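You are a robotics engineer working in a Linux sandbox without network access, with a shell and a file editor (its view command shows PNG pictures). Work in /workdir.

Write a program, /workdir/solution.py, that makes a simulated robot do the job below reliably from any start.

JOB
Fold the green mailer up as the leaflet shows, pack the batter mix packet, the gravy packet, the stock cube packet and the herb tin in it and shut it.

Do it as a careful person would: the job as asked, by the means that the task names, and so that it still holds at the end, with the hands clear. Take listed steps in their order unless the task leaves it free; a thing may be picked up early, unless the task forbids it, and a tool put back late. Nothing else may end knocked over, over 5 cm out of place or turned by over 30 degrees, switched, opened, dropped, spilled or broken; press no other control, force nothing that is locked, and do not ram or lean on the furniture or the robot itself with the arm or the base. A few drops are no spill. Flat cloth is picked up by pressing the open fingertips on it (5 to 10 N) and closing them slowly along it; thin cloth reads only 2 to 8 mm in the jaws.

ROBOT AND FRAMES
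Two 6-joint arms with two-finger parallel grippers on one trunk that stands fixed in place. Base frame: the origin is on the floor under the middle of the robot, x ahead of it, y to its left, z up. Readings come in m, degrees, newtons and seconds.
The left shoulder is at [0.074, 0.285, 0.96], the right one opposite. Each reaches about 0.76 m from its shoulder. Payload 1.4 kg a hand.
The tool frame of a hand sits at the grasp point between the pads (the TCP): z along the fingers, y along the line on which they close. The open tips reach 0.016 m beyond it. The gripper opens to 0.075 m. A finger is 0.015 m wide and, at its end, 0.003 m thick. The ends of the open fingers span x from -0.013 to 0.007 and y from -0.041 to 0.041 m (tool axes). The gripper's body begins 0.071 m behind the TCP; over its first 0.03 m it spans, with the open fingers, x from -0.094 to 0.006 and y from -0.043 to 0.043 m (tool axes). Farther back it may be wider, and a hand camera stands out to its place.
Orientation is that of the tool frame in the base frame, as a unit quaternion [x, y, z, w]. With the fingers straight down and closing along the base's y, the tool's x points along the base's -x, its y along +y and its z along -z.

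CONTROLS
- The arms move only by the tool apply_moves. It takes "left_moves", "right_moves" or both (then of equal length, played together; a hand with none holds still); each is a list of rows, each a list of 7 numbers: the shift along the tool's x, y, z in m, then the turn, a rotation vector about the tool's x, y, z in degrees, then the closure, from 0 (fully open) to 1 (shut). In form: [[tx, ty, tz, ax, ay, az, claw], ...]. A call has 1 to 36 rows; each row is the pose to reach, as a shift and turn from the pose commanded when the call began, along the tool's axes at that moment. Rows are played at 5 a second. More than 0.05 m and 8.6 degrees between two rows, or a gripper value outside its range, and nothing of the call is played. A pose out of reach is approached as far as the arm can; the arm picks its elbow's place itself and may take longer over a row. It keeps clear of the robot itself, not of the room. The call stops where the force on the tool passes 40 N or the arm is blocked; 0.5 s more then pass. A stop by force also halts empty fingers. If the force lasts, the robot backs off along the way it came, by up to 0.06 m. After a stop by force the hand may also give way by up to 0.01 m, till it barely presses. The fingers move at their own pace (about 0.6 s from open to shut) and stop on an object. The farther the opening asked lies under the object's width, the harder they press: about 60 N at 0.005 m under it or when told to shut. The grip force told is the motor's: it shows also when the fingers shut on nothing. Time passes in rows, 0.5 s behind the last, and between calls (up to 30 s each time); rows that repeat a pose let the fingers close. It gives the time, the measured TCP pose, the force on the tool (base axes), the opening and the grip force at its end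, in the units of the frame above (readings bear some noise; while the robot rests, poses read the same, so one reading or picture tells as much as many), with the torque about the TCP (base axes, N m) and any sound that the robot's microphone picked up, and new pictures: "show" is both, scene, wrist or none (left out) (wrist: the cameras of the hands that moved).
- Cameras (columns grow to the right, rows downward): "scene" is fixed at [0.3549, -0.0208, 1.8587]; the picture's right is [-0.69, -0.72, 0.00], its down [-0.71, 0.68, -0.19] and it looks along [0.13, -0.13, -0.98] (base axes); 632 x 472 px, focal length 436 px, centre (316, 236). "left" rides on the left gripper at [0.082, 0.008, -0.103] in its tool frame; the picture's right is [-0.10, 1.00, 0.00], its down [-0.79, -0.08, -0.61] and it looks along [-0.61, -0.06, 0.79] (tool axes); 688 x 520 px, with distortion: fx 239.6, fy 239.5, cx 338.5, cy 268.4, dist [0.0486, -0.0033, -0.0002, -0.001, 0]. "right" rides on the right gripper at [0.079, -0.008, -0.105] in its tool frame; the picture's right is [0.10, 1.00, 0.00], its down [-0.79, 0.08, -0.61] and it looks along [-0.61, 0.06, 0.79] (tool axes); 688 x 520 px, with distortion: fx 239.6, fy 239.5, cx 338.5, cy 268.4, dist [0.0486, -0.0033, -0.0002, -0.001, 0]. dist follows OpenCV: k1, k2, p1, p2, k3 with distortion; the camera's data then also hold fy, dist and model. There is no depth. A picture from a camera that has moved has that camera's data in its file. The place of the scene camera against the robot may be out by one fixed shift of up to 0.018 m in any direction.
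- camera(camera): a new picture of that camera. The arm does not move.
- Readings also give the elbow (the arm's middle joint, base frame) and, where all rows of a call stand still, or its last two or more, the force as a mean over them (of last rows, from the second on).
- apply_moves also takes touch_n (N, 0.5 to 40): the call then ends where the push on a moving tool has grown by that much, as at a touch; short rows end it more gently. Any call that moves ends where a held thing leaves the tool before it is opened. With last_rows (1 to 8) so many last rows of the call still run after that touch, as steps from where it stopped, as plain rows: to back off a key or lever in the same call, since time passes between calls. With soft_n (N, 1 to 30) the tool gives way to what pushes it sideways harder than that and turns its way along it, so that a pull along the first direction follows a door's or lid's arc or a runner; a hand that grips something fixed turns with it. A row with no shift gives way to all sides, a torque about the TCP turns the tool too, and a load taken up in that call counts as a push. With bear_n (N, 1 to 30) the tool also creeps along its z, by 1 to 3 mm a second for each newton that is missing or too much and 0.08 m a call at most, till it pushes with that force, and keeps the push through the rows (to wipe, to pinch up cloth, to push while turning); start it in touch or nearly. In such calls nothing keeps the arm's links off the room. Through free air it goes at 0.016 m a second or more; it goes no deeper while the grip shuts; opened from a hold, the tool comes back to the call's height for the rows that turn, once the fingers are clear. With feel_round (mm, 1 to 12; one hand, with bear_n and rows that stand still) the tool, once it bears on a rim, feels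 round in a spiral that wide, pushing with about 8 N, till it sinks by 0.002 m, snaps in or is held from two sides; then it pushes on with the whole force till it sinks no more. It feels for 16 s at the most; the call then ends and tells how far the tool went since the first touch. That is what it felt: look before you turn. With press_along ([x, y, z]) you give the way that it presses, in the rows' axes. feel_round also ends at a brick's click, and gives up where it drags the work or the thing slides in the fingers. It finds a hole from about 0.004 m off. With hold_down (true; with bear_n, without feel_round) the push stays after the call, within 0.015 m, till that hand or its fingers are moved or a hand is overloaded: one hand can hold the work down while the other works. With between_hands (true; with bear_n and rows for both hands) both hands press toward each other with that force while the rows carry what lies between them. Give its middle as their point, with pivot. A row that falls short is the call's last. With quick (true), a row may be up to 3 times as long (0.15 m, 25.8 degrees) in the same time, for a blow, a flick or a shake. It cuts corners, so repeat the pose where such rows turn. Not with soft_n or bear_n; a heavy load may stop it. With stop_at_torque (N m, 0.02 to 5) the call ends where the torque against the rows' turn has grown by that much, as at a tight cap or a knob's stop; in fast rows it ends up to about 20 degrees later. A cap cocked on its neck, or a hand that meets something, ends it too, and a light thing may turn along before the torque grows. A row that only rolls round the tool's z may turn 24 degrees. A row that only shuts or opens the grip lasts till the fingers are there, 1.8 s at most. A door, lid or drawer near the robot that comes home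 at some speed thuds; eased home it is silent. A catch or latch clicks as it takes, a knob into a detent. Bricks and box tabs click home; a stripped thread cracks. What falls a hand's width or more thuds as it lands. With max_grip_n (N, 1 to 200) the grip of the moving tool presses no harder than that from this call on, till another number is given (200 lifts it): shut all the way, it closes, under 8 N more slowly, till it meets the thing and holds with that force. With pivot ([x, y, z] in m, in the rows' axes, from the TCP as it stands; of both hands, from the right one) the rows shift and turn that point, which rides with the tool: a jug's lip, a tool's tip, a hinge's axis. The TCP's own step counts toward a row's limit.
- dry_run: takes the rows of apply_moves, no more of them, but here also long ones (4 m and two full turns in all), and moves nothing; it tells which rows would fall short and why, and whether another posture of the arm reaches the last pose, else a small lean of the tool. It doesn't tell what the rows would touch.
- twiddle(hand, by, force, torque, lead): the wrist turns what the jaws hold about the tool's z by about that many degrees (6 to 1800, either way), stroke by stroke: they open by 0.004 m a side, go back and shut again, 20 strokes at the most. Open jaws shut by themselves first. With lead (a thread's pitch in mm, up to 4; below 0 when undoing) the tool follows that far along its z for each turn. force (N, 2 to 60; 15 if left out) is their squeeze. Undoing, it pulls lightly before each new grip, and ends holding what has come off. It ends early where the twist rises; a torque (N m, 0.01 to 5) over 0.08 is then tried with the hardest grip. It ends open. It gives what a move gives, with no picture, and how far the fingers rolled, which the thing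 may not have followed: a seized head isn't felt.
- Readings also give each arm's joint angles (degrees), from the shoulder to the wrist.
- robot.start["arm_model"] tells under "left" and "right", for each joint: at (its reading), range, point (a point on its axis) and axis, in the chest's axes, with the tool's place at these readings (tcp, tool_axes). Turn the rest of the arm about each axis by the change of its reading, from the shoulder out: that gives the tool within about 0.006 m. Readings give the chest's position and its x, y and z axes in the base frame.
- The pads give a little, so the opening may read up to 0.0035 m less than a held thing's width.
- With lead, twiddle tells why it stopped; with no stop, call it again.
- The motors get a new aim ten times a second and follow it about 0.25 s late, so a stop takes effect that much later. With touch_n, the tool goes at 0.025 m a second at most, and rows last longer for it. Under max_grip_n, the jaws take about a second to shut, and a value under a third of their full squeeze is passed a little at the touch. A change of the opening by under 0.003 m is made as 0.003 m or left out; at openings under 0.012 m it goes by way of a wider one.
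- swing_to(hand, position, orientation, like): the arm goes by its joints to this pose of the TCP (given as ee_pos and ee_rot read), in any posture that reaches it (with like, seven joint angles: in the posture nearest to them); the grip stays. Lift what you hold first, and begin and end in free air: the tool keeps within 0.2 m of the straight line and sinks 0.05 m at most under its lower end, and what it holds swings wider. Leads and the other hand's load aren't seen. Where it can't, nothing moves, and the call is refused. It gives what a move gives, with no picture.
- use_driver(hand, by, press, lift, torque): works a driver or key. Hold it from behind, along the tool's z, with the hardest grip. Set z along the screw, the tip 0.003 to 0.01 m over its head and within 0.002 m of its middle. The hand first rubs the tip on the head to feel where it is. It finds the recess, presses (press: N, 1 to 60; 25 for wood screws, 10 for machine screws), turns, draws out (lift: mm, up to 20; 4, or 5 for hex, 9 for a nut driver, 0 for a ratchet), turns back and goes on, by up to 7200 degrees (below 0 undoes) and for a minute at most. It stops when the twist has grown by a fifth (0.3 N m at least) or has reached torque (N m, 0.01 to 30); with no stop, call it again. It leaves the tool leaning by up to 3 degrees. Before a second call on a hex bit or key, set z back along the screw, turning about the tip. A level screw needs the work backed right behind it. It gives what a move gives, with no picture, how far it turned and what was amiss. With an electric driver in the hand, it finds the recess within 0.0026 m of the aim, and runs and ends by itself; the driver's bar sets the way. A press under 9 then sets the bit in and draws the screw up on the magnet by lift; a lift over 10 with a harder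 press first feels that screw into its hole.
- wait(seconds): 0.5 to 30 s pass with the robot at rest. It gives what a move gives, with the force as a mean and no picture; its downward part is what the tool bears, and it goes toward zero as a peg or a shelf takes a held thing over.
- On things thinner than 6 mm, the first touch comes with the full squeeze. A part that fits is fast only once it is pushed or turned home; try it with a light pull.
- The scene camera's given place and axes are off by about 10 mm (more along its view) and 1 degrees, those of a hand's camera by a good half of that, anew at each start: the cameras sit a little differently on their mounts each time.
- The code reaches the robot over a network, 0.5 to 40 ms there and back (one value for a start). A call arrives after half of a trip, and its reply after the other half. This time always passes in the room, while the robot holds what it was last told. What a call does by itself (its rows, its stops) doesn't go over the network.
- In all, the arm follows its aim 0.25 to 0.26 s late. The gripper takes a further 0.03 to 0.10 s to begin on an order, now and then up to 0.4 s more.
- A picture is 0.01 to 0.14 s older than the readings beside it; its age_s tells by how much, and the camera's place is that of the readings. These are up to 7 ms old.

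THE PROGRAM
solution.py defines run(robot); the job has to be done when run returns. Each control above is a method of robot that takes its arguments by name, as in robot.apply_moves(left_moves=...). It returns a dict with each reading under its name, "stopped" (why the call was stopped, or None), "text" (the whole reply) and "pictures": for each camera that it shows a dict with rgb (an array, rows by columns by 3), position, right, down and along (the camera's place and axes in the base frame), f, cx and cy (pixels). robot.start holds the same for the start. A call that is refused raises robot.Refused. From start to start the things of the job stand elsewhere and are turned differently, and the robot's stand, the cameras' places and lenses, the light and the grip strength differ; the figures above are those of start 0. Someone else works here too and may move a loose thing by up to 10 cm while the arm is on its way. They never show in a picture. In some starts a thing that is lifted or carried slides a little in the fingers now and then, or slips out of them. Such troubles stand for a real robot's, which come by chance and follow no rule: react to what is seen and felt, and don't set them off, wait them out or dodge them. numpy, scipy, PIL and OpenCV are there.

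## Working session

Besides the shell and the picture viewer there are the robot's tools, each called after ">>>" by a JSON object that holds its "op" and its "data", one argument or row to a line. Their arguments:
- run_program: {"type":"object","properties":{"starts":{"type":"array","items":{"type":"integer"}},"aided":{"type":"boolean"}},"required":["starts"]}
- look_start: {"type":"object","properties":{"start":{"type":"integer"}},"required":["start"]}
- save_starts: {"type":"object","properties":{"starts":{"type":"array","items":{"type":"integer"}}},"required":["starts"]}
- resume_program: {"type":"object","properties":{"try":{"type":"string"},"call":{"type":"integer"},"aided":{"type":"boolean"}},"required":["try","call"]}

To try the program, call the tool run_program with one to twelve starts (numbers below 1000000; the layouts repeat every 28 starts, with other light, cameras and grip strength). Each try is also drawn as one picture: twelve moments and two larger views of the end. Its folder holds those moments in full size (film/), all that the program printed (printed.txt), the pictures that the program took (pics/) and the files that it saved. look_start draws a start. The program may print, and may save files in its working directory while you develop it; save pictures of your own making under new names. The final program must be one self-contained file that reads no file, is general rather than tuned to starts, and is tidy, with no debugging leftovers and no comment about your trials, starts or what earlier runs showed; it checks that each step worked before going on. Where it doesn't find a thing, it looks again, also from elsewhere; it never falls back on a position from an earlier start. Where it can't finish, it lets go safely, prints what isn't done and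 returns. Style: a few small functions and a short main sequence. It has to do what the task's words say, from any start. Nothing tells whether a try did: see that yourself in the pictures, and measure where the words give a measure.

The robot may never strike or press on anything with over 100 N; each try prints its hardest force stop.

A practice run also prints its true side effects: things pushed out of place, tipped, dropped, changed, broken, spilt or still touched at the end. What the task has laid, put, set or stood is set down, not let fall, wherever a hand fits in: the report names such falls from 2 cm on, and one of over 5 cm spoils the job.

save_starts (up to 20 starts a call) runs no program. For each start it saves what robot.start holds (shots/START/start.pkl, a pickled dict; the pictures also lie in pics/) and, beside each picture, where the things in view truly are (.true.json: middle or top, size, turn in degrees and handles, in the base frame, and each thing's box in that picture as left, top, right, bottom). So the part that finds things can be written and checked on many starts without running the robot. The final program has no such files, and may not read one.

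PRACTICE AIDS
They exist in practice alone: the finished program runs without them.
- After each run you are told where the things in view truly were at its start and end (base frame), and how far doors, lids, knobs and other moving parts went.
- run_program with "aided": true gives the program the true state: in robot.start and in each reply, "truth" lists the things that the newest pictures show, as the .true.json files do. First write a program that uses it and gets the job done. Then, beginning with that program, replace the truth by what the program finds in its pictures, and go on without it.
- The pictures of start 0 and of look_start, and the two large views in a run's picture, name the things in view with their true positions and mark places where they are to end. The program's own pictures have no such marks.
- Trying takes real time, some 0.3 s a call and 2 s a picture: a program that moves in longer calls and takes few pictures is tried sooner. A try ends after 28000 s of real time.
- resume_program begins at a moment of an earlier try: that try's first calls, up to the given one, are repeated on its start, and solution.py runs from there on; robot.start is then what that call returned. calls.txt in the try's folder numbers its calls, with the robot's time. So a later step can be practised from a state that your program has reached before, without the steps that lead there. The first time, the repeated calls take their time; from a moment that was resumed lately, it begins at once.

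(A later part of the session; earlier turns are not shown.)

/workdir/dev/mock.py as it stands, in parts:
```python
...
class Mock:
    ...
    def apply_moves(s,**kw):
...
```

```bash
cd /workdir; ls runs | tail -5; ls runs/047_start21; cat runs/047_start21/log.txt | cut -c1-260; cat dev/plan.py; cat dev/kin.py
```

```text
043_start21
044_start21
045_start21
046_start21
047_start21
calls.txt
film
film.png
log.txt
pics
printed.txt
s1_left.pkl
s1_left.png
s1_right.pkl
s1_right.png
s1_scene.pkl
s1_scene.png
s2_left.pkl
s2_left.png
s2_right.pkl
s2_right.png
s2_scene.pkl
s2_scene.png
s3_left.pkl
s3_left.png
s3_right.pkl
s3_right.png
s3_scene.pkl
s3_scene.png
solution.py
st
#192  | l(-169 -9.0 169.2) e(1 1 -1) r(0 0 0) F(0 1 -1) g0 | r(199 -38.8 150.4) e(-1 1 0) r(0 0 0) F(0 2 0) g0 | M(0 0 2 y0 t0) LW=24.9 RW=0.3 LFe=-0.7 RFe=-0.6 LBe=-0.7 LT=0.5 RT=0.4 LI=62.2 RI=21.8  
#193 both | l(-169 -9.6 169.3) e(1 0 -1) r(0 0 0) F(-1 2 0) g0 | r(199 -38.7 150.3) e(-1 1 0) r(0 0 0) F(-2 2 0) g0 | M(0 0 2 y0 t0) LW=24.9 RW=0.3 LFe=-0.7 RFe=-0.6 LBe=-0.7 LT=0.5 RT=0.4 LI=62.2 RI=21.8  
#194 goto | l(-59 -8.5 104.1) e(1 -1 1) r(0 0 -1) F(0 1 1) g0 | M(0 0 2 y0 t0) F=81.1 B=73 Lid=1.2 LW=24.9 LFe=-0.7 RFe=-0.6 LBe=-0.7 LI=62.2 RI=21.8  
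#195 over | l(-60 -10.9 12.7) e(0 -3 -2) r(-1 0 0) F(-1 1 0) g0 | M(0 0 2 y0 t0) F=81.1 B=73 LW=24.9 LFe=-0.7 RFe=-0.6 LBe=-0.7 LT=0.5 LI=62.2 RI=21.8  
#196 hold | l(-59 -10.0 6.4) e(1 -2 3) r(-1 0 0) F(-5 -1 22) g0 | M(2 1 1 y0 t0) F=81 B=72.4 LW=24.9 LFe=-0.7 RFe=-0.6 LBe=-0.7 LT=0.5 LI=62.2 RI=21.8  
#197 goto | r(182 -99.0 108.1) e(1 -3 -2) r(-1 0 0) F(-1 1 0) g0 | M(2 1 1 y0 t0) F=81 B=72.4 LFe=-0.7 RFe=-0.6 LBe=-0.7 LT=0.5 RT=0.4 LI=62.2 RI=21.8  
#198 pre | r(144 -100.2 18.0) e(3 -4 -3) r(-1 -1 0) F(1 -1 1) g0 | M(2 1 1 y0 t0) F=81 B=72.4 LFe=-0.7 RFe=-0.6 LBe=-0.7 LT=0.5 RT=0.4 RI=21.8  
#201 ear90 | r(122 -39.8 24.8) e(19 -13 -7) r(-3 -4 0) F(6 -5 4) g0 | M(0 12 2 y5 t0) F=106 B=71 LFe=-0.7 RFe=11.4 LBe=-0.7 LO=0.6 RO=-1.8 LT=0.5 RT=1.5 RI=21.8  
#203 ear | r(69 -38.4 31.9) e(-4 1 2) r(0 1 0) F(3 -4 2) g0 | M(-0 16 2 y7 t0) F=104.5 B=70.6 LFe=-0.7 RFe=8.9 LBe=-0.7 LO=0.6 RO=-0.7 LT=0.5 RT=1.3 LI=62.2  
#204 wait | l(-60 -2.0 6.5) e(0 6 3) r(1 -1 1) F(-1 -1 17) g0 | r(66 -37.2 32.9) e(-8 2 3) r(0 1 0) F(3 -4 2) g0 | M(0 17 2 y7 t0) F=104.6 B=70.6 LFe=-0.7 RFe=7.9 LBe=-0.7 LO=0.6 RO=-0.5 LT=0.5 RT=1.2 LI=62.2  
#205 back | r(147 -29.6 99.6) e(-3 1 0) r(0 0 0) F(0 -1 0) g0 | M(0 17 1 y7 t0) F=81.4 B=70.5 LFe=-0.7 RFe=1.4 LBe=-0.6 LO=0.5 LT=0.5 RT=1.2 LI=62.2  
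#206 jump | r(209 107.0 88.7) e(14 8 -6) r(5 -2 2) F(2 -4 0) g0 | M(0 17 1 y7 t0) F=81.3 B=70.5 RW=0.3 LFe=-0.7 LBe=-0.6 RBe=-1.3 LO=0.5 LT=0.5 RT=1.2 RI=21.8  
#207 goto | r(199 101.5 96.2) e(5 2 1) r(2 -1 0) F(1 -2 0) g0 | M(0 17 1 y7 t0) F=81.3 B=70.5 RW=0.3 LFe=-0.7 LBe=-0.6 RBe=-1.3 LO=0.5 LT=0.5 RT=1.2 RI=21.8  
#208 pre | r(142 91.1 11.6) e(2 -8 -4) r(-1 -1 0) F(2 -3 1) g0 | M(0 17 1 y7 t0) F=81.3 B=69 LFe=-0.7 LBe=-0.6 RBe=-2.8 LO=0.5 LT=0.5 RT=1.2 RI=21.8  
#211 ear90 | r(101 32.9 39.8) e(-2 0 1) r(0 1 0) F(-1 1 0) g0 | M(0 17 1 y7 t0) F=81.2 LFe=-0.7 RFe=1.4 LBe=-0.6 RBe=-1.3 LO=0.5 LT=0.5 RT=1.1 RI=21.8  
#213 ear | r(75 48.9 34.6) e(1 4 0) r(1 0 -1) F(2 -2 1) g0 | M(0 17 1 y7 t0) F=81.2 B=68.1 LFe=-0.7 RFe=1.4 LBe=-0.6 RBe=-1.3 LO=0.5 LT=0.5 RT=1.1  
#214 wait | l(-60 -1.7 6.5) e(0 6 4) r(1 -1 1) F(-2 -1 18) g0 | r(76 49.6 33.9) e(2 4 -1) r(0 0 -2) F(2 0 0) g0 | M(0 17 1 y7 t0) F=81.2 B=68.1 LFe=-0.7 RFe=1.4 LBe=-0.6 RBe=-1.3 LO=0.5 LT=0.5 RT=1.1  
#215 back | r(148 25.4 102.4) e(-4 4 1) r(1 1 0) F(0 2 0) g0 | M(0 17 1 y7 t0) F=81.2 B=68.1 LFe=-0.7 RFe=1.4 LBe=-0.6 LO=0.5 LT=0.5 RT=1.1 RI=21.8  
#216  | r(221 -20.1 146.2) e(1 0 -4) r(0 0 -1) F(0 -2 -1) g0 | M(0 17 1 y7 t0) F=81.2 B=68.1 LW=24.8 LFe=-0.7 RFe=1.4 LBe=-0.6 LO=0.5 LT=0.5 LI=62.2 RI=21.8  
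#217 both | l(-60 -1.8 6.5) e(0 6 3) r(1 -1 1) F(-2 -1 17) g0 | r(221 -22.0 146.0) e(1 -2 -4) r(0 0 0) F(0 0 -1) g0 | M(0 17 1 y7 t0) F=81.2 B=68.1 LW=24.8 LFe=-0.7 RFe=1.4 LBe=-0.6 LO=0.5 LT=0.5 LI=62.2 RI=21.8  
#218 goto | r(256 -14.4 107.3) e(3 0 -1) r(0 -1 0) F(0 0 1) g0 | M(0 17 1 y7 t0) F=81.2 B=68.1 LFe=-0.7 RFe=1.4 LBe=-0.6 LO=0.5 LT=0.5 RT=1.1 LI=62.2 RI=21.8  
#219 pre | r(255 -18.2 18.8) e(2 -4 -1) r(0 0 0) F(-1 1 1) g0 | M(0 17 1 y7 t0) F=81.2 B=68.1 LFe=-0.7 RFe=1.4 LBe=-0.6 LO=0.5 LT=0.5 RT=1.1 LI=62.2 RI=21.8  
#223 low | r(233 -16.0 6.2) e(4 -2 -2) r(-1 0 -1) F(2 -2 2) g0 | M(0 17 1 y7 t0) F=81.2 B=68.1 LFe=-0.7 RFe=1.4 LBe=-0.6 LO=0.5 LT=0.5 RT=0.9 RI=22.8  
#227 roll4 | r(186 -15.2 82.1) e(-5 -1 3) r(0 1 1) F(0 1 -1) g0 | M(0 18 1 y8 t0) F=81.2 B=68.1 LFe=-0.7 RFe=1.4 LBe=-0.6 LO=0.5 LT=0.5 RT=-1.1 RI=25.5  
#230 roll7 | r(142 -12.6 105.9) e(0 1 4) r(1 0 0) F(0 -2 1) g27 | M(0 18 1 y8 t0) F=81.2 B=68.1 LFe=-0.7 RFe=1.4 LBe=-0.6 LO=0.5 LT=0.5 RT=-1.1 LI=62.2  
#233 roll10 | r(92 -14.8 86.6) e(0 -2 -1) r(0 0 0) F(2 -2 0) g55 | M(0 18 1 y8 t0) F=81.2 B=68.1 LFe=-0.7 RFe=1.4 LBe=-0.6 LO=0.5 LT=0.5 RT=-1.1 LI=62.2  
#235 roll13 | r(86 -7.0 57.2) e(-1 5 4) r(1 0 0) F(1 0 1) g63 | M(0 18 1 y8 t0) F=81.2 B=68.1 LFe=-0.7 RFe=1.4 LBe=-0.6 LO=0.5 LT=0.5 RT=-1.1 LI=62.2  
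#236 roll15 | r(87 -13.6 36.1) e(-3 0 -2) r(0 1 1) F(2 -2 1) g54 | M(0 18 1 y8 t0) F=81.2 B=68.1 LFe=-0.7 RFe=1.4 LBe=-0.6 LO=0.5 LT=0.5 RT=-1.1 LI=62.2  
#237 roll17 | r(99 -13.3 27.7) e(2 0 1) r(0 -1 0) F(2 -2 0) g36 | M(0 18 1 y8 t0) F=81.2 B=68.1 LFe=-0.7 RFe=1.4 LBe=-0.6 LO=0.5 LT=0.5 RT=-1.1 RI=25.5  
#238 roll19 | r(110 -12.6 21.5) e(3 1 1) r(0 0 0) F(2 -1 0) g18 | M(0 18 1 y8 t0) F=81.2 B=68.1 LFe=-0.7 RFe=1.4 LBe=-0.6 LO=0.5 LT=0.5 RT=-1.1 RI=25.5  
#239 squeeze | r(110 -12.5 21.6) e(2 1 1) r(0 0 0) F(2 -1 1) g0 | M(0 18 1 y8 t0) F=81.2 B=68.1 LFe=-0.7 RFe=1.4 LBe=-0.6 LO=0.5 LT=0.5 RT=-1.1 RI=25.5  
#240 both | l(-60 -1.5 6.5) e(0 6 4) r(1 -1 1) F(-2 0 17) g0 | r(110 -12.5 21.6) e(2 1 1) r(0 0 0) F(1 -1 0) g0 | M(0 18 1 y8 t0) F=81.2 B=68.1 LFe=-0.7 RFe=1.4 LBe=-0.6 LO=0.5 LT=0.5 RT=-1.1 RI=25.5  
import os,sys; os.makedirs('/tmp/mock',exist_ok=True); os.chdir('/tmp/mock'); sys.path.insert(0,'/workdir/dev')
from lib import *
from boxm import clearance
POSES=((.355,.12),(.36,.163),(.355,.25),(.415,.12),(.415,.25))
def Q(h,P,R,o=(0.36,0.163),yaw=-90,y=0,N=0,m=5,pc=0.006):
    M=rz(yaw); R=M@R; pt=TIP+[0,y/1000,0]; q,e=ik(h,np.array([*o,.74])+M@np.array(P)/1000-R@pt,R)
    p,RR,ps,ax=fk(h,q,True); qc=q+np.degrees(np.cross(ax,p+RR@pt-ps)@[0,0,-N]/KP)
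    return q if e<1e-3 and all(np.all(x>LO+m) and np.all(x<HI-m) and clear(h,x)>pc for x in(q,qc)) else None
def ok(h,P,R,**k): return ''.join('-' if Q(h,P,R,o=o,**k) is None else 'x' for o in POSES)
from boxm import place,card_dist,cloud,CL
def onp(n,x,y,off,ang):
    "point of panel n at flat (x,y), off mm toward its inner face"
    R,t=place(ang)[n]; return R@np.array([x,y,off])+t
def clr(tip,R,ang,g=0,y=0,skip=12,free=()):
    if g not in CL: CL[g]=cloud(g)
    P,r,part=CL[g]; W=np.array(tip)+(P-[-3,y,16])@R.T; D=card_dist(W,r,ang); D['table']=W[:,2]-r
    fing=(part==0)&(P[:,2]<16-skip); body=part==1
    return min([(D[k][body].min(),k+'/b') for k in D]+[(D[k][fing].min(),k) for k in D if k not in free])
def orients(rolls=range(0,360,30),tilts=(15,30,45),azs=range(0,360,30)):
    return [(r,0,0) for r in rolls]+[(r,a,t) for r in rolls for t in tilts for a in azs]
def scan(h,samples,O,N=0,free=(),need=3,skip=12):
    "samples: (P,angles[,g,y]); returns [(clearance,name,orientation,q per pose per sample)]"
    out=[]
    for o in O:
        R=lean(*o); c=(999,''); 
        if Q(h,samples[0][0],R,N=N) is None: continue
        for s in samples:
            c=min(c,clr(s[0],R,s[1],*s[2:],free=free,skip=skip))
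            if c[0]<need: break
        if c[0]<need: continue
        qs=[]
        for p in POSES:
            qs.append([Q(h,s[0],R,o=p,N=N,y=s[3] if len(s)>3 else 0) for s in (samples[0],samples[len(samples)//2],samples[-1])])
            if any(q is None for q in qs[-1]): break
        else: out.append((round(c[0]),c[1],o,qs))
    return sorted(out,key=lambda x:-x[0])
def pgap(ql,qr,cl=1,cr=1): return round(1000*min(gap(a,b,cl,cr) for A,Bq in zip(ql,qr) for a,b in zip(A,Bq) if a is not None and b is not None))
def top(L,n=12): print(len(L),' '.join(f'{c}{k}{o}'.replace(' ','') for c,k,o,_ in L[:n]))
def slerp(Ra,Rb,f): return Ra@rv(f*Rot.from_matrix(Ra.T@Rb).as_rotvec(degrees=True))
def clr2(s,R,own,allow=12):
    "own panel may be met by the finger: counts with a bonus"
    tip,ang=s[:2]; g=s[2] if len(s)>2 else 0; y=s[3] if len(s)>3 else 0
    if g not in CL: CL[g]=cloud(g)
    P,r,part=CL[g]; W=np.array(tip)+(P-[-3,y,16])@R.T; D=card_dist(W,r,ang); D['table']=W[:,2]-r
    fing=(part==0)&(P[:,2]<4); body=part==1
    return min([(D[k][body].min(),k+'/b') for k in D]+[(D[k][fing].min()+(allow if k in own else 0),k) for k in D])
def one(h,s,R,own,need,N=0):
    y=s[3] if len(s)>3 else 0
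    if Q(h,s[0],R,N=N,y=y) is None: return None
    c=clr2(s,R,own)
    if c[0]<need: return None
    qs=[]
    for p in POSES:
        qs.append(Q(h,s[0],R,o=p,N=N,y=y))
        if qs[-1] is None: return None
    return c,qs
def scan2(h,S,O,own,need=12,maxturn=110,most=250):
    ends=[[(o,r) for o in O for r in [one(h,s,lean(*o),own,need)] if r] for s in(S[0],S[-1])]
    print('ends',len(ends[0]),len(ends[1]))
    pairs=[]
    for a,ra in ends[0]:
        for b,rb in ends[1]:
            t=np.degrees(Rot.from_matrix(lean(*a).T@lean(*b)).magnitude())
            if t<=maxturn: pairs.append((t/8-min(ra[0][0],rb[0][0],20),t,a,b,ra,rb))
    pairs.sort(key=lambda x:x[0]); out=[]
    for _,t,a,b,ra,rb in pairs[:most]:
        rs=[ra]
        for i in range(1,len(S)-1):
            rs.append(one(h,S[i],slerp(lean(*a),lean(*b),i/(len(S)-1)),own,need))
            if rs[-1] is None: break
        else:
            rs.append(rb); c=min(r[0] for r in rs); out.append((round(c[0]),c[1],(a,b,round(t)),list(zip(*[r[1] for r in rs]))))
    return sorted(out,key=lambda x:-x[0]+x[2][2]/20)
from boxm import poly_dist,PAN
def dense(W,step=4,turn=4):
    out=[]
    for (P0,R0),(P1,R1) in zip(W,W[1:]):
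        P0,P1=np.array(P0,float),np.array(P1,float)
        n=int(1+max(np.linalg.norm(P1-P0)/step,np.degrees(Rot.from_matrix(R0.T@R1).magnitude())/turn))
        out+=[(P0+k/n*(P1-P0),slerp(R0,R1,k/n)) for k in range(n)]
    return out+[(np.array(W[-1][0],float),W[-1][1])]
def fine(g):
    P=[]
    for z in np.arange(16,-60,-2.):
        x0=np.interp(z,[-71,-54,-16,16],[-70,-58,-30,-8]); x1=np.interp(z,[-54,-16,16],[6,5,2]); th=np.interp(z,[-54,-16,16],[21,6,1.5])
        for x in np.linspace(x0,x1,int((x1-x0)/3)+2):
            for s in(1,-1): P+=[(x,s*(g/2+th),z)]+([(x,s*(g/2+th*f),z) for f in(0,.33,.66)] if x in(x0,x1) else [])
    return np.array(P)
FINE=fine(0)
def pdist(n,W,ang):
    R,t=place(ang)[n]; L=(W-t)@R; m=np.abs(L[:,2])<12
    return np.hypot(poly_dist(PAN[n][3],L[m,:2]),L[m,2]).min()-1.5 if m.any() else 9
def sweep(h,W,ang,n,off=(0,0,0),full=True):
    "pushes panel n quasi-statically; returns E along the way, least clearance, IK"
    ang=dict(ang); ang.setdefault(n,0); Es=[]; c=(99,''); D=dense(W,2,2); bad=set()
    for i,(P,R) in enumerate(D):
        X=P+off+(FINE-[-3,0,16])@R.T
        while pdist(n,X,ang)<0.3 and ang[n]<180: ang[n]+=1
        Es.append(ang[n])
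        if full and (i%6==0 or i==len(D)-1):
            k=clr(P+off,R,ang,free=(n,),skip=0); c=min(c,(round(k[0]),k[1],i*100//len(D)))
            if i%12==0 or i==len(D)-1: bad|={(j,i*10//len(D)) for j,p in enumerate(POSES) if Q(h,P,R,o=p) is None}
    return [Es[int(f*(len(Es)-1))] for f in np.linspace(0,1,9)],int(np.diff(Es).max()),c,sorted(bad)
import numpy as np
from scipy.spatial.transform import Rotation as Rot
np.set_printoptions(precision=4,suppress=True,linewidth=200)
def rv(v): return Rot.from_rotvec(np.radians(v)).as_matrix()
def rx(a): return rv([a,0,0])
def ry(a): return rv([0,a,0])
def rz(a): return rv([0,0,a])
DOWN=np.diag([-1.,1,-1])
LO=np.array([-148,-88,2,-88,2,-118.]); HI=np.array([173,118,175,88,178,118.])
Q0=np.array([0,0,90,90,90,0.])
def chain(hand):
    s=1 if hand=='left' else -1
    P=np.array([[.06,.3*s,-.0409],[.08,.3*s,0],[.08,.3*s,.264],[.325,.3*s,.324],[.3645,.3*s,.25],[.325,.3*s,.2147]])+[0,0,.96]
    A=np.array([[0,0,-s],[0,1,0],[0,1,0],[0,1,0],[s,0,0],[0,0,s]],float)
    return P,A,np.array([.281,.3*s,.0837+.96])
def rod(a,t):
    K=np.array([[0,-a[2],a[1]],[a[2],0,-a[0]],[-a[1],a[0],0]]); return np.eye(3)+np.sin(t)*K+(1-np.cos(t))*K@K
def fk(hand,q,full=False):
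    P,A,tcp=chain(hand); R=np.eye(3); t=np.zeros(3); ps=[];ax=[]
    for i in range(6):
        ps.append(R@P[i]+t); ax.append(R@A[i])
        Ri=rod(A[i],np.radians(q[i]-Q0[i])); t=t+R@(P[i]-Ri@P[i]); R=R@Ri
    p=R@tcp+t
    if full: return p,R@DOWN,np.array(ps),np.array(ax)
    return p,R@DOWN
def jac(hand,q):
    p,R,ps,ax=fk(hand,q,True)
    return np.r_[np.cross(ax,p-ps).T,ax.T]
def ik(hand,p,R,q=None):
    s=1 if hand=='left' else -1
    if q is None:
        az=np.degrees(np.arctan2(p[1]-.3*s,p[0]-.06)); q=np.array([-s*az,40,90,40,90,0.])
    q=np.array(q,float)
    for it in range(60):
        pp,RR,ps,ax=fk(hand,q,True)
        e=np.r_[p-pp,0.2*Rot.from_matrix(R@RR.T).as_rotvec()]
        if np.linalg.norm(e)<1e-5: break
        J=np.r_[np.cross(ax,pp-ps).T,0.2*ax.T]
        d=np.degrees(J.T@np.linalg.solve(J@J.T+1e-4*np.eye(6),e)); d*=min(1,20/np.abs(d).max())
        q=np.clip(q+d,LO,HI)
    return q,np.linalg.norm(e)
def q6(r,h): return np.delete(np.array(r[h+'_joint angles']),2)
def grav(h,q):
    p,R,ps,ax=fk(h,q,True)
    ms=[(1.2,(ps[1]+ps[2])/2,2),(1.0,(ps[2]+ps[3])/2,3),(0.45,ps[4],4),(0.4,ps[5],5),(0.6,p+R@[-0.04,0,-0.11],6)]
    return np.array([sum(m*9.81*np.cross(c-ps[i],[0,0,-1])@ax[i] for m,c,l in ms if l>i) for i in range(6)])
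```

View /workdir/start0/pics/000_scene.png

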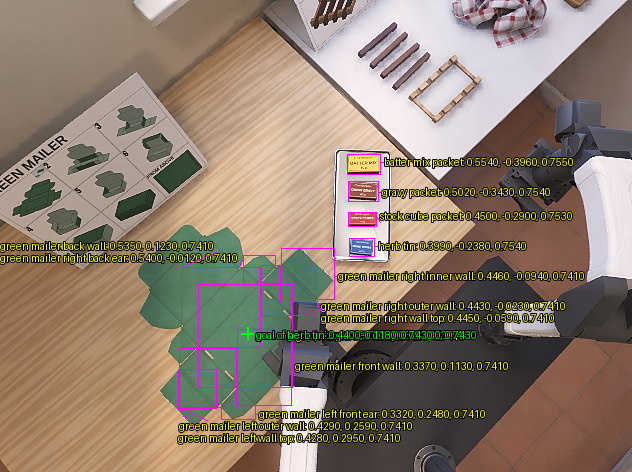

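```bash
cd /workdir; cat dev/mont.py; python3 dev/mont.py a 2 1 runs/047_start21/s1_left.png runs/047_start21/s1_right.png runs/047_start21/s1_scene.png runs/047_start21/s2_right.png; ls runs/047_start21/film; cat runs/047_start21/calls.txt | tail -5
```

```text
import sys
from PIL import Image
out,cols,sc=sys.argv[1],int(sys.argv[2]),float(sys.argv[3]); ims=[]
for f in sys.argv[4:]:
    crop=None; rot=False
    if f.endswith('^'): rot=True; f=f[:-1]
    if '@' in f: f,c=f.split('@'); crop=tuple(map(int,c.split(',')))
    im=Image.open(f).convert('RGB')
    if crop: im=im.crop(crop)
    if rot: im=im.rotate(180)
    ims.append(im.resize((int(im.width*sc),int(im.height*sc)),Image.LANCZOS))
w,h=max(i.width for i in ims),max(i.height for i in ims)
W=Image.new('RGB',(w*cols,h*((len(ims)+cols-1)//cols)))
for k,i in enumerate(ims): W.paste(i,(w*(k%cols),h*(k//cols)))
W.save('/workdir/view/'+out+'.png')
00_205s.png
01_217s.png
02_243s.png
03_258s.png
04_273s.png
05_306s.png
06_319s.png
07_342s.png
08_361s.png
09_363s.png
10_389s.png
11_389s.png
236 383.1 s apply_moves
237 384.4 s apply_moves
238 385.7 s apply_moves
239 387.9 s apply_moves
240 388.6 s apply_moves
```

View /workdir/view/a.png

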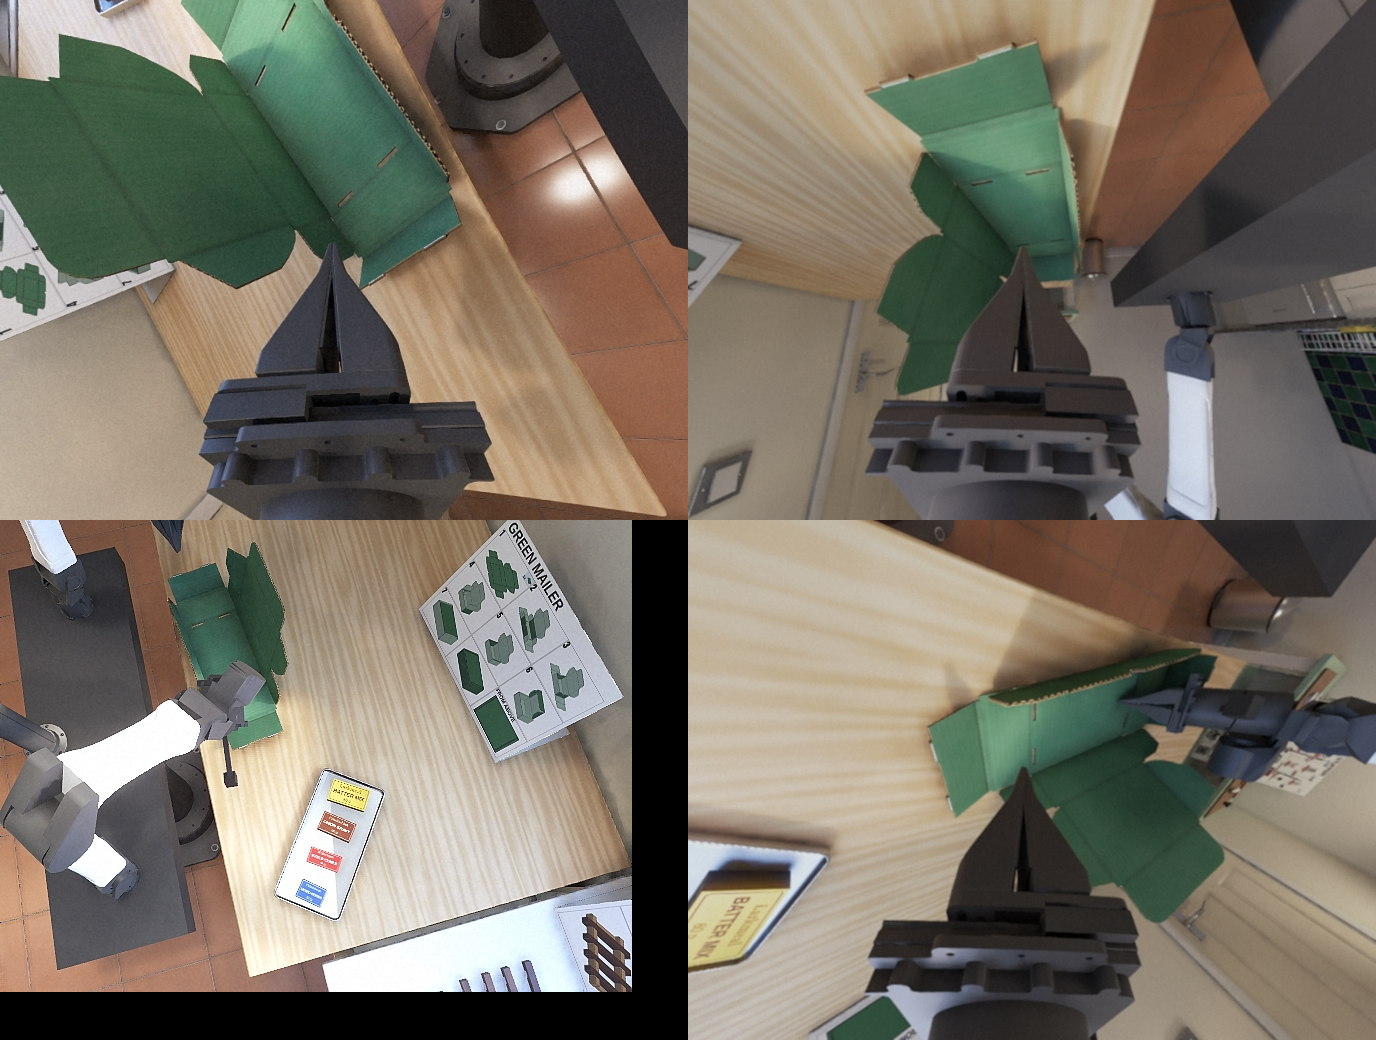

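```bash
cd /workdir; cat > solution.py <<'E'
import time
def run(robot):
    t=time.time()
    for k in range(4):
        robot.apply_moves(left_moves=[[0,0,-0.002*min(i,30-i),0,0,0,0] for i in range(1,31)])
    print(t,time.time())
E
```

```text
(no output)
```

>>> {"op": "run_program", "data": {
  "starts": [1,2,3,4,5,6],
  "aided": true
}}

```text
start 1: the program ran to its end; ended at 6 s after 4 calls; force stops 0; side effects: none; picture: runs/048_start1/film.png
truly, at the start (base frame, m): green mailer middle [0.416, 0.127, 0.741], turned -109.0 degrees; batter mix packet middle [0.386, -0.205, 0.755], turned 83.0 degrees; green mailer inside top [0.42, 0.126, 0.743], turned -109.0 degrees; gravy packet middle [0.459, -0.218, 0.754], turned 78.0 degrees; stock cube packet middle [0.532, -0.231, 0.753], turned 82.0 degrees; herb tin middle [0.605, -0.245, 0.754], turned 77.0 degrees; green mailer right front ear middle [0.279, 0.032, 0.741], turned to -0.0 degrees (shut 90.0, open 0.0); green mailer front wall middle [0.323, 0.16, 0.741], turned to 0.0 degrees (shut 90.0, open 0.0); green mailer right outer wall middle [0.37, -0.006, 0.741], turned to 0.0 degrees (shut 90.0, open 0.0); green mailer right wall top middle [0.358, -0.04, 0.741], turned to 0.0 degrees (shut 90.0, open 0.0); green mailer right inner wall middle [0.346, -0.073, 0.741], turned to 0.0 degrees (shut 90.0, open 0.0); green mailer right back ear middle [0.464, -0.033, 0.741], turned to 0.0 degrees (shut 90.0, open 0.0); green mailer left front ear middle [0.368, 0.287, 0.741], turned to -0.0 degrees (shut 90.0, open 0.0); green mailer back wall middle [0.51, 0.094, 0.741], turned to -0.0 degrees (shut 90.0, open 0.0); pot stand frame middle [0.605, -0.615, 0.749], turned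 -90.0 degrees; green mailer left outer wall middle [0.462, 0.26, 0.741], turned to 0.0 degrees (shut 90.0, open 0.0)
truly, at the end (base frame, m): green mailer middle [0.416, 0.127, 0.741], turned -109.0 degrees; batter mix packet middle [0.386, -0.205, 0.755], turned 83.0 degrees; green mailer inside top [0.42, 0.126, 0.743], turned -109.0 degrees; gravy packet middle [0.459, -0.218, 0.754], turned 78.0 degrees; stock cube packet middle [0.532, -0.231, 0.753], turned 82.0 degrees; herb tin middle [0.605, -0.245, 0.754], turned 77.0 degrees; green mailer right front ear middle [0.279, 0.032, 0.741], turned to -0.0 degrees (shut 90.0, open 0.0); green mailer front wall middle [0.323, 0.16, 0.741], turned to 0.0 degrees (shut 90.0, open 0.0); green mailer right outer wall middle [0.37, -0.006, 0.741], turned to 0.0 degrees (shut 90.0, open 0.0); green mailer right wall top middle [0.358, -0.04, 0.741], turned to 0.0 degrees (shut 90.0, open 0.0); green mailer right inner wall middle [0.346, -0.073, 0.741], turned to 0.0 degrees (shut 90.0, open 0.0); green mailer right back ear middle [0.464, -0.033, 0.741], turned to 0.0 degrees (shut 90.0, open 0.0); green mailer left front ear middle [0.368, 0.287, 0.741], turned to -0.0 degrees (shut 90.0, open 0.0); green mailer back wall middle [0.51, 0.094, 0.741], turned to -0.0 degrees (shut 90.0, open 0.0); pot stand frame middle [0.605, -0.615, 0.749], turned -90.0 degrees; green mailer left outer wall middle [0.462, 0.26, 0.741], turned to 0.0 degrees (shut 90.0, open 0.0)
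truly, parts that move: green mailer right front ear turns from 90 (shut) to 0 (open) degrees: -0 at the start, -0 to -0 on the way, -0 at the end; green mailer front wall turns from 90 (shut) to 0 (open) degrees: 0 at the start, 0 to 0 on the way, 0 at the end; green mailer right outer wall turns from 90 (shut) to 0 (open) degrees: 0 at the start, 0 to 0 on the way, 0 at the end; green mailer right wall top turns from 90 (shut) to 0 (open) degrees: 0 at the start, 0 to 0 on the way, 0 at the end; green mailer right inner wall turns from 90 (shut) to 0 (open) degrees: 0 at the start, 0 to 0 on the way, 0 at the end; green mailer right back ear turns from 90 (shut) to 0 (open) degrees: 0 at the start, 0 to 0 on the way, 0 at the end; green mailer left front ear turns from 90 (shut) to 0 (open) degrees: -0 at the start, -0 to -0 on the way, -0 at the end; green mailer back wall turns from 90 (shut) to 0 (open) degrees: -0 at the start, -0 to -0 on the way, -0 at the end
1798985435.5937212 1798985439.6204908

start 2: the program ran to its end; ended at 26 s after 4 calls; force stops 0; side effects: none; picture: runs/048_start2/film.png
truly, at the start (base frame, m): green mailer middle [0.401, 0.178, 0.741], turned -127.0 degrees; batter mix packet middle [0.578, -0.393, 0.755], turned -154.0 degrees; green mailer inside top [0.404, 0.176, 0.743], turned -127.0 degrees; gravy packet middle [0.548, -0.325, 0.754], turned -159.0 degrees; stock cube packet middle [0.519, -0.257, 0.753], turned -155.0 degrees; herb tin middle [0.49, -0.189, 0.754], turned -160.0 degrees; green mailer right wall top middle [0.295, 0.037, 0.741], turned to 0.0 degrees (shut 90.0, open 0.0); green mailer right inner wall middle [0.274, 0.008, 0.741], turned to 0.0 degrees (shut 90.0, open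 0.0); green mailer right outer wall middle [0.317, 0.065, 0.741], turned to 0.0 degrees (shut 90.0, open 0.0); green mailer right front ear middle [0.242, 0.129, 0.741], turned to -0.0 degrees (shut 90.0, open 0.0); green mailer right back ear middle [0.399, 0.012, 0.741], turned to 0.0 degrees (shut 90.0, open 0.0); green mailer front wall middle [0.322, 0.237, 0.741], turned to 0.0 degrees (shut 90.0, open 0.0); green mailer back wall middle [0.48, 0.119, 0.741], turned to -0.0 degrees (shut 90.0, open 0.0); green mailer right lid wing middle [0.487, -0.037, 0.741], turned to 0.0 degrees (shut 90.0, open 0.0); green mailer lid middle [0.558, 0.061, 0.741], turned to 0.0 degrees (shut 90.0, open 0.0); green mailer left outer wall middle [0.485, 0.292, 0.741], turned to 0.0 degrees (shut 90.0, open 0.0)
truly, at the end (base frame, m): green mailer middle [0.401, 0.178, 0.741], turned -127.0 degrees; batter mix packet middle [0.578, -0.393, 0.755], turned -154.0 degrees; green mailer inside top [0.404, 0.176, 0.743], turned -127.0 degrees; gravy packet middle [0.548, -0.325, 0.754], turned -159.0 degrees; stock cube packet middle [0.519, -0.257, 0.753], turned -155.0 degrees; herb tin middle [0.49, -0.189, 0.754], turned -160.0 degrees; green mailer right wall top middle [0.295, 0.037, 0.741], turned to 0.0 degrees (shut 90.0, open 0.0); green mailer right inner wall middle [0.274, 0.008, 0.741], turned to 0.0 degrees (shut 90.0, open 0.0); green mailer right outer wall middle [0.317, 0.065, 0.741], turned to 0.0 degrees (shut 90.0, open 0.0); green mailer right front ear middle [0.242, 0.129, 0.741], turned to -0.0 degrees (shut 90.0, open 0.0); green mailer right back ear middle [0.399, 0.012, 0.741], turned to 0.0 degrees (shut 90.0, open 0.0); green mailer front wall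 middle [0.322, 0.237, 0.741], turned to 0.0 degrees (shut 90.0, open 0.0); green mailer back wall middle [0.48, 0.119, 0.741], turned to -0.0 degrees (shut 90.0, open 0.0); green mailer right lid wing middle [0.487, -0.037, 0.741], turned to 0.0 degrees (shut 90.0, open 0.0); green mailer lid middle [0.558, 0.061, 0.741], turned to 0.0 degrees (shut 90.0, open 0.0); green mailer left outer wall middle [0.485, 0.292, 0.741], turned to 0.0 degrees (shut 90.0, open 0.0)
truly, parts that move: green mailer right wall top turns from 90 (shut) to 0 (open) degrees: 0 at the start, 0 to 0 on the way, 0 at the end; green mailer right inner wall turns from 90 (shut) to 0 (open) degrees: 0 at the start, 0 to 0 on the way, 0 at the end; green mailer right outer wall turns from 90 (shut) to 0 (open) degrees: 0 at the start, 0 to 0 on the way, 0 at the end; green mailer right front ear turns from 90 (shut) to 0 (open) degrees: -0 at the start, -0 to -0 on the way, -0 at the end; green mailer right back ear turns from 90 (shut) to 0 (open) degrees: 0 at the start, 0 to 0 on the way, 0 at the end; green mailer front wall turns from 90 (shut) to 0 (open) degrees: 0 at the start, 0 to 0 on the way, 0 at the end; green mailer back wall turns from 90 (shut) to 0 (open) degrees: -0 at the start, -0 to -0 on the way, -0 at the end; green mailer right lid wing turns from 90 (shut) to 0 (open) degrees: 0 at the start, 0 to 0 on the way, 0 at the end
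1798985435.3883173 1798985450.322482

start 3: the program ran to its end; ended at 26 s after 4 calls; force stops 0; side effects: none; picture: runs/048_start3/film.png
truly, at the start (base frame, m): green mailer middle [0.414, 0.246, 0.741], turned -85.0 degrees; batter mix packet middle [0.499, -0.105, 0.755], turned -40.0 degrees; green mailer inside top [0.418, 0.246, 0.743], turned -85.0 degrees; gravy packet middle [0.448, -0.158, 0.754], turned -46.0 degrees; stock cube packet middle [0.397, -0.212, 0.753], turned -41.0 degrees; herb tin middle [0.347, -0.266, 0.754], turned -47.0 degrees; green mailer front wall middle [0.315, 0.237, 0.741], turned to 0.0 degrees (shut 90.0, open 0.0); green mailer right front ear middle [0.328, 0.103, 0.741], turned to -0.0 degrees (shut 90.0, open 0.0); green mailer right outer wall middle [0.426, 0.106, 0.741], turned to 0.0 degrees (shut 90.0, open 0.0); green mailer right wall top middle [0.43, 0.07, 0.741], turned to 0.0 degrees (shut 90.0, open 0.0); green mailer right inner wall middle [0.433, 0.035, 0.741], turned to 0.0 degrees (shut 90.0, open 0.0); green mailer back wall middle [0.512, 0.255, 0.741], turned to -0.0 degrees (shut 90.0, open 0.0); green mailer left front ear middle [0.304, 0.371, 0.741], turned to -0.0 degrees (shut 90.0, open 0.0); green mailer right back ear middle [0.523, 0.12, 0.741], turned to 0.0 degrees (shut 90.0, open 0.0); green mailer left outer wall middle [0.401, 0.386, 0.741], turned to 0.0 degrees (shut 90.0, open 0.0); green mailer left wall top middle [0.398, 0.422, 0.741], turned to 0.0 degrees (shut 90.0, open 0.0)
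truly, at the end (base frame, m): green mailer middle [0.414, 0.246, 0.741], turned -85.0 degrees; batter mix packet middle [0.499, -0.105, 0.755], turned -40.0 degrees; green mailer inside top [0.418, 0.246, 0.743], turned -85.0 degrees; gravy packet middle [0.448, -0.158, 0.754], turned -46.0 degrees; stock cube packet middle [0.397, -0.212, 0.753], turned -41.0 degrees; herb tin middle [0.347, -0.266, 0.754], turned -47.0 degrees; green mailer front wall middle [0.315, 0.237, 0.741], turned to 0.0 degrees (shut 90.0, open 0.0); green mailer right front ear middle [0.328, 0.103, 0.741], turned to -0.0 degrees (shut 90.0, open 0.0); green mailer right outer wall middle [0.426, 0.106, 0.741], turned to 0.0 degrees (shut 90.0, open 0.0); green mailer right wall top middle [0.43, 0.07, 0.741], turned to 0.0 degrees (shut 90.0, open 0.0); green mailer right inner wall middle [0.433, 0.035, 0.741], turned to 0.0 degrees (shut 90.0, open 0.0); green mailer back wall middle [0.512, 0.255, 0.741], turned to -0.0 degrees (shut 90.0, open 0.0); green mailer left front ear middle [0.304, 0.371, 0.741], turned to -0.0 degrees (shut 90.0, open 0.0); green mailer right back ear middle [0.523, 0.12, 0.741], turned to 0.0 degrees (shut 90.0, open 0.0); green mailer left outer wall middle [0.401, 0.386, 0.741], turned to 0.0 degrees (shut 90.0, open 0.0); green mailer left wall top middle [0.398, 0.422, 0.741], turned to 0.0 degrees (shut 90.0, open 0.0)
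truly, parts that move: green mailer front wall turns from 90 (shut) to 0 (open) degrees: 0 at the start, 0 to 0 on the way, 0 at the end; green mailer right front ear turns from 90 (shut) to 0 (open) degrees: -0 at the start, -0 to -0 on the way, -0 at the end; green mailer right outer wall turns from 90 (shut) to 0 (open) degrees: 0 at the start, 0 to 0 on the way, 0 at the end; green mailer right wall top turns from 90 (shut) to 0 (open) degrees: 0 at the start, 0 to 0 on the way, 0 at the end; green mailer right inner wall turns from 90 (shut) to 0 (open) degrees: 0 at the start, 0 to 0 on the way, 0 at the end; green mailer back wall turns from 90 (shut) to 0 (open) degrees: -0 at the start, -0 to -0 on the way, -0 at the end; green mailer left front ear turns from 90 (shut) to 0 (open) degrees: -0 at the start, -0 to -0 on the way, -0 at the end; green mailer right back ear turns from 90 (shut) to 0 (open) degrees: 0 at the start, 0 to 0 on the way, 0 at the end
1798985446.7724524 1798985461.3251245

start 4: the program ran to its end; ended at 26 s after 4 calls; force stops 0; side effects: none; picture: runs/048_start4/film.png
truly, at the start (base frame, m): green mailer middle [0.298, 0.075, 0.741], turned -42.0 degrees; batter mix packet middle [0.422, -0.267, 0.755], turned 45.0 degrees; green mailer inside top [0.3, 0.078, 0.743], turned -42.0 degrees; gravy packet middle [0.471, -0.322, 0.754], turned 40.0 degrees; stock cube packet middle [0.52, -0.377, 0.753], turned 44.0 degrees; herb tin middle [0.57, -0.432, 0.754], turned 39.0 degrees; green mailer front wall middle [0.232, 0.002, 0.741], turned to 0.0 degrees (shut 90.0, open 0.0); green mailer right front ear middle [0.332, -0.087, 0.741], turned to -0.0 degrees (shut 90.0, open 0.0); green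 mailer right outer wall middle [0.402, -0.019, 0.741], turned to 0.0 degrees (shut 90.0, open 0.0); green mailer back wall middle [0.364, 0.149, 0.741], turned to -0.0 degrees (shut 90.0, open 0.0); green mailer left front ear middle [0.132, 0.093, 0.741], turned to -0.0 degrees (shut 90.0, open 0.0); green mailer left outer wall middle [0.193, 0.17, 0.741], turned to 0.0 degrees (shut 90.0, open 0.0); green mailer right wall top middle [0.429, -0.043, 0.741], turned to 0.0 degrees (shut 90.0, open 0.0); green mailer right back ear middle [0.463, 0.058, 0.741], turned to 0.0 degrees (shut 90.0, open 0.0); green mailer left wall top middle [0.166, 0.194, 0.741], turned to 0.0 degrees (shut 90.0, open 0.0); green mailer right inner wall middle [0.455, -0.067, 0.741], turned to 0.0 degrees (shut 90.0, open 0.0)
truly, at the end (base frame, m): green mailer middle [0.298, 0.075, 0.741], turned -42.0 degrees; batter mix packet middle [0.422, -0.267, 0.755], turned 45.0 degrees; green mailer inside top [0.3, 0.078, 0.743], turned -42.0 degrees; gravy packet middle [0.471, -0.322, 0.754], turned 40.0 degrees; stock cube packet middle [0.52, -0.377, 0.753], turned 44.0 degrees; herb tin middle [0.57, -0.432, 0.754], turned 39.0 degrees; green mailer front wall middle [0.232, 0.002, 0.741], turned to 0.0 degrees (shut 90.0, open 0.0); green mailer right front ear middle [0.332, -0.087, 0.741], turned to -0.0 degrees (shut 90.0, open 0.0); green mailer right outer wall middle [0.402, -0.019, 0.741], turned to 0.0 degrees (shut 90.0, open 0.0); green mailer back wall middle [0.364, 0.149, 0.741], turned to -0.0 degrees (shut 90.0, open 0.0); green mailer left front ear middle [0.132, 0.093, 0.741], turned to -0.0 degrees (shut 90.0, open 0.0); green mailer left outer wall middle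 [0.193, 0.17, 0.741], turned to 0.0 degrees (shut 90.0, open 0.0); green mailer right wall top middle [0.429, -0.043, 0.741], turned to 0.0 degrees (shut 90.0, open 0.0); green mailer right back ear middle [0.463, 0.058, 0.741], turned to 0.0 degrees (shut 90.0, open 0.0); green mailer left wall top middle [0.166, 0.194, 0.741], turned to 0.0 degrees (shut 90.0, open 0.0); green mailer right inner wall middle [0.455, -0.067, 0.741], turned to 0.0 degrees (shut 90.0, open 0.0)
truly, parts that move: green mailer front wall turns from 90 (shut) to 0 (open) degrees: 0 at the start, 0 to 0 on the way, 0 at the end; green mailer right front ear turns from 90 (shut) to 0 (open) degrees: -0 at the start, -0 to -0 on the way, -0 at the end; green mailer right outer wall turns from 90 (shut) to 0 (open) degrees: 0 at the start, 0 to 0 on the way, 0 at the end; green mailer back wall turns from 90 (shut) to 0 (open) degrees: -0 at the start, -0 to -0 on the way, -0 at the end; green mailer left front ear turns from 90 (shut) to 0 (open) degrees: -0 at the start, -0 to -0 on the way, -0 at the end; green mailer left outer wall turns from 90 (shut) to 0 (open) degrees: 0 at the start, 0 to 0 on the way, 0 at the end; green mailer right wall top turns from 90 (shut) to 0 (open) degrees: 0 at the start, 0 to 0 on the way, 0 at the end; green mailer right back ear turns from 90 (shut) to 0 (open) degrees: 0 at the start, 0 to 0 on the way, 0 at the end
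1798985435.3997855 1798985450.278535

start 5: the program ran to its end; ended at 26 s after 4 calls; force stops 0; side effects: none; picture: runs/048_start5/film.png
truly, at the start (base frame, m): green mailer middle [0.449, 0.132, 0.741], turned -125.0 degrees; batter mix packet middle [0.492, -0.162, 0.755], turned -18.0 degrees; green mailer inside top [0.453, 0.13, 0.743], turned -125.0 degrees; gravy packet middle [0.465, -0.231, 0.754], turned -23.0 degrees; stock cube packet middle [0.438, -0.3, 0.753], turned -19.0 degrees; herb tin middle [0.412, -0.369, 0.754], turned -24.0 degrees; green mailer right front ear middle [0.292, 0.077, 0.741], turned to -0.0 degrees (shut 90.0, open 0.0); small steel tray middle [0.453, -0.263, 0.746], turned -21.0 degrees; green mailer right wall top middle [0.349, -0.014, 0.741], turned to 0.0 degrees (shut 90.0, open 0.0); green mailer right outer wall middle [0.369, 0.016, 0.741], turned to 0.0 degrees (shut 90.0, open 0.0); green mailer right inner wall middle [0.329, -0.043, 0.741], turned to 0.0 degrees (shut 90.0, open 0.0); green mailer front wall middle [0.368, 0.188, 0.741], turned to 0.0 degrees (shut 90.0, open 0.0); green mailer right back ear middle [0.453, -0.034, 0.741], turned to 0.0 degrees (shut 90.0, open 0.0); green mailer back wall middle [0.531, 0.076, 0.741], turned to -0.0 degrees (shut 90.0, open 0.0); green mailer right lid wing middle [0.543, -0.08, 0.741], turned to 0.0 degrees (shut 90.0, open 0.0); green mailer left front ear middle [0.445, 0.299, 0.741], turned to -0.0 degrees (shut 90.0, open 0.0)
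truly, at the end (base frame, m): green mailer middle [0.449, 0.132, 0.741], turned -125.0 degrees; batter mix packet middle [0.492, -0.162, 0.755], turned -18.0 degrees; green mailer inside top [0.453, 0.13, 0.743], turned -125.0 degrees; gravy packet middle [0.465, -0.231, 0.754], turned -23.0 degrees; stock cube packet middle [0.438, -0.3, 0.753], turned -19.0 degrees; herb tin middle [0.412, -0.369, 0.754], turned -24.0 degrees; green mailer right front ear middle [0.292, 0.077, 0.741], turned to -0.0 degrees (shut 90.0, open 0.0); small steel tray middle [0.453, -0.263, 0.746], turned -21.0 degrees; green mailer right wall top middle [0.349, -0.014, 0.741], turned to 0.0 degrees (shut 90.0, open 0.0); green mailer right outer wall middle [0.369, 0.016, 0.741], turned to 0.0 degrees (shut 90.0, open 0.0); green mailer right inner wall middle [0.329, -0.043, 0.741], turned to 0.0 degrees (shut 90.0, open 0.0); green mailer front wall middle [0.368, 0.188, 0.741], turned to 0.0 degrees (shut 90.0, open 0.0); green mailer right back ear middle [0.453, -0.034, 0.741], turned to 0.0 degrees (shut 90.0, open 0.0); green mailer back wall middle [0.531, 0.076, 0.741], turned to -0.0 degrees (shut 90.0, open 0.0); green mailer right lid wing middle [0.543, -0.08, 0.741], turned to 0.0 degrees (shut 90.0, open 0.0); green mailer left front ear middle [0.445, 0.299, 0.741], turned to -0.0 degrees (shut 90.0, open 0.0)
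truly, parts that move: green mailer right front ear turns from 90 (shut) to 0 (open) degrees: -0 at the start, -0 to -0 on the way, -0 at the end; green mailer right wall top turns from 90 (shut) to 0 (open) degrees: 0 at the start, 0 to 0 on the way, 0 at the end; green mailer right outer wall turns from 90 (shut) to 0 (open) degrees: 0 at the start, 0 to 0 on the way, 0 at the end; green mailer right inner wall turns from 90 (shut) to 0 (open) degrees: 0 at the start, 0 to 0 on the way, 0 at the end; green mailer front wall turns from 90 (shut) to 0 (open) degrees: 0 at the start, 0 to 0 on the way, 0 at the end; green mailer right back ear turns from 90 (shut) to 0 (open) degrees: 0 at the start, 0 to 0 on the way, 0 at the end; green mailer back wall turns from 90 (shut) to 0 (open) degrees: -0 at the start, -0 to -0 on the way, -0 at the end; green mailer right lid wing turns from 90 (shut) to 0 (open) degrees: 0 at the start, 0 to 0 on the way, 0 at the end
1798985447.0459266 1798985461.3507292

start 6: the program ran to its end; ended at 26 s after 4 calls; force stops 0; side effects: none; picture: runs/048_start6/film.png
truly, at the start (base frame, m): green mailer middle [0.395, 0.168, 0.741], turned -118.0 degrees; batter mix packet middle [0.295, -0.181, 0.755], turned 42.0 degrees; green mailer inside top [0.399, 0.167, 0.743], turned -118.0 degrees; gravy packet middle [0.341, -0.239, 0.754], turned 37.0 degrees; stock cube packet middle [0.388, -0.296, 0.753], turned 41.0 degrees; herb tin middle [0.434, -0.354, 0.754], turned 36.0 degrees; green mailer right front ear middle [0.246, 0.095, 0.741], turned to -0.0 degrees (shut 90.0, open 0.0); green mailer right wall top middle [0.313, 0.012, 0.741], turned to 0.0 degrees (shut 90.0, open 0.0); green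 mailer right outer wall middle [0.329, 0.044, 0.741], turned to 0.0 degrees (shut 90.0, open 0.0); green mailer right inner wall middle [0.296, -0.019, 0.741], turned to 0.0 degrees (shut 90.0, open 0.0); green mailer right back ear middle [0.419, 0.003, 0.741], turned to 0.0 degrees (shut 90.0, open 0.0); small steel tray middle [0.363, -0.265, 0.746], turned 39.0 degrees; green mailer front wall middle [0.308, 0.214, 0.741], turned to 0.0 degrees (shut 90.0, open 0.0); green mailer back wall middle [0.483, 0.122, 0.741], turned to -0.0 degrees (shut 90.0, open 0.0); green mailer right lid wing middle [0.513, -0.031, 0.741], turned to 0.0 degrees (shut 90.0, open 0.0); green mailer lid middle [0.569, 0.077, 0.741], turned to 0.0 degrees (shut 90.0, open 0.0)
truly, at the end (base frame, m): green mailer middle [0.395, 0.168, 0.741], turned -118.0 degrees; batter mix packet middle [0.295, -0.181, 0.755], turned 42.0 degrees; green mailer inside top [0.399, 0.167, 0.743], turned -118.0 degrees; gravy packet middle [0.341, -0.239, 0.754], turned 37.0 degrees; stock cube packet middle [0.388, -0.296, 0.753], turned 41.0 degrees; herb tin middle [0.434, -0.354, 0.754], turned 36.0 degrees; green mailer right front ear middle [0.246, 0.095, 0.741], turned to -0.0 degrees (shut 90.0, open 0.0); green mailer right wall top middle [0.313, 0.012, 0.741], turned to 0.0 degrees (shut 90.0, open 0.0); green mailer right outer wall middle [0.329, 0.044, 0.741], turned to 0.0 degrees (shut 90.0, open 0.0); green mailer right inner wall middle [0.296, -0.019, 0.741], turned to 0.0 degrees (shut 90.0, open 0.0); green mailer right back ear middle [0.419, 0.003, 0.741], turned to 0.0 degrees (shut 90.0, open 0.0); small steel tray middle [0.363, -0.265, 0.746], turned 39.0 degrees; green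 mailer front wall middle [0.308, 0.214, 0.741], turned to 0.0 degrees (shut 90.0, open 0.0); green mailer back wall middle [0.483, 0.122, 0.741], turned to -0.0 degrees (shut 90.0, open 0.0); green mailer right lid wing middle [0.513, -0.031, 0.741], turned to 0.0 degrees (shut 90.0, open 0.0); green mailer lid middle [0.569, 0.077, 0.741], turned to 0.0 degrees (shut 90.0, open 0.0)
truly, parts that move: green mailer right front ear turns from 90 (shut) to 0 (open) degrees: -0 at the start, -0 to -0 on the way, -0 at the end; green mailer right wall top turns from 90 (shut) to 0 (open) degrees: 0 at the start, 0 to 0 on the way, 0 at the end; green mailer right outer wall turns from 90 (shut) to 0 (open) degrees: 0 at the start, 0 to 0 on the way, 0 at the end; green mailer right inner wall turns from 90 (shut) to 0 (open) degrees: 0 at the start, 0 to 0 on the way, 0 at the end; green mailer right back ear turns from 90 (shut) to 0 (open) degrees: 0 at the start, 0 to 0 on the way, 0 at the end; green mailer front wall turns from 90 (shut) to 0 (open) degrees: 0 at the start, 0 to 0 on the way, 0 at the end; green mailer back wall turns from 90 (shut) to 0 (open) degrees: -0 at the start, -0 to -0 on the way, -0 at the end; green mailer right lid wing turns from 90 (shut) to 0 (open) degrees: 0 at the start, 0 to 0 on the way, 0 at the end
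1798985435.4339998 1798985450.085184
```

```bash
cd /workdir; for d in $(ls runs | tail -6); do cat runs/$d/printed.txt; done
```

```text
1798985435.5937212 1798985439.6204908
1798985435.3883173 1798985450.322482
1798985446.7724524 1798985461.3251245
1798985435.3997855 1798985450.278535
1798985447.0459266 1798985461.3507292
1798985435.4339998 1798985450.085184
```

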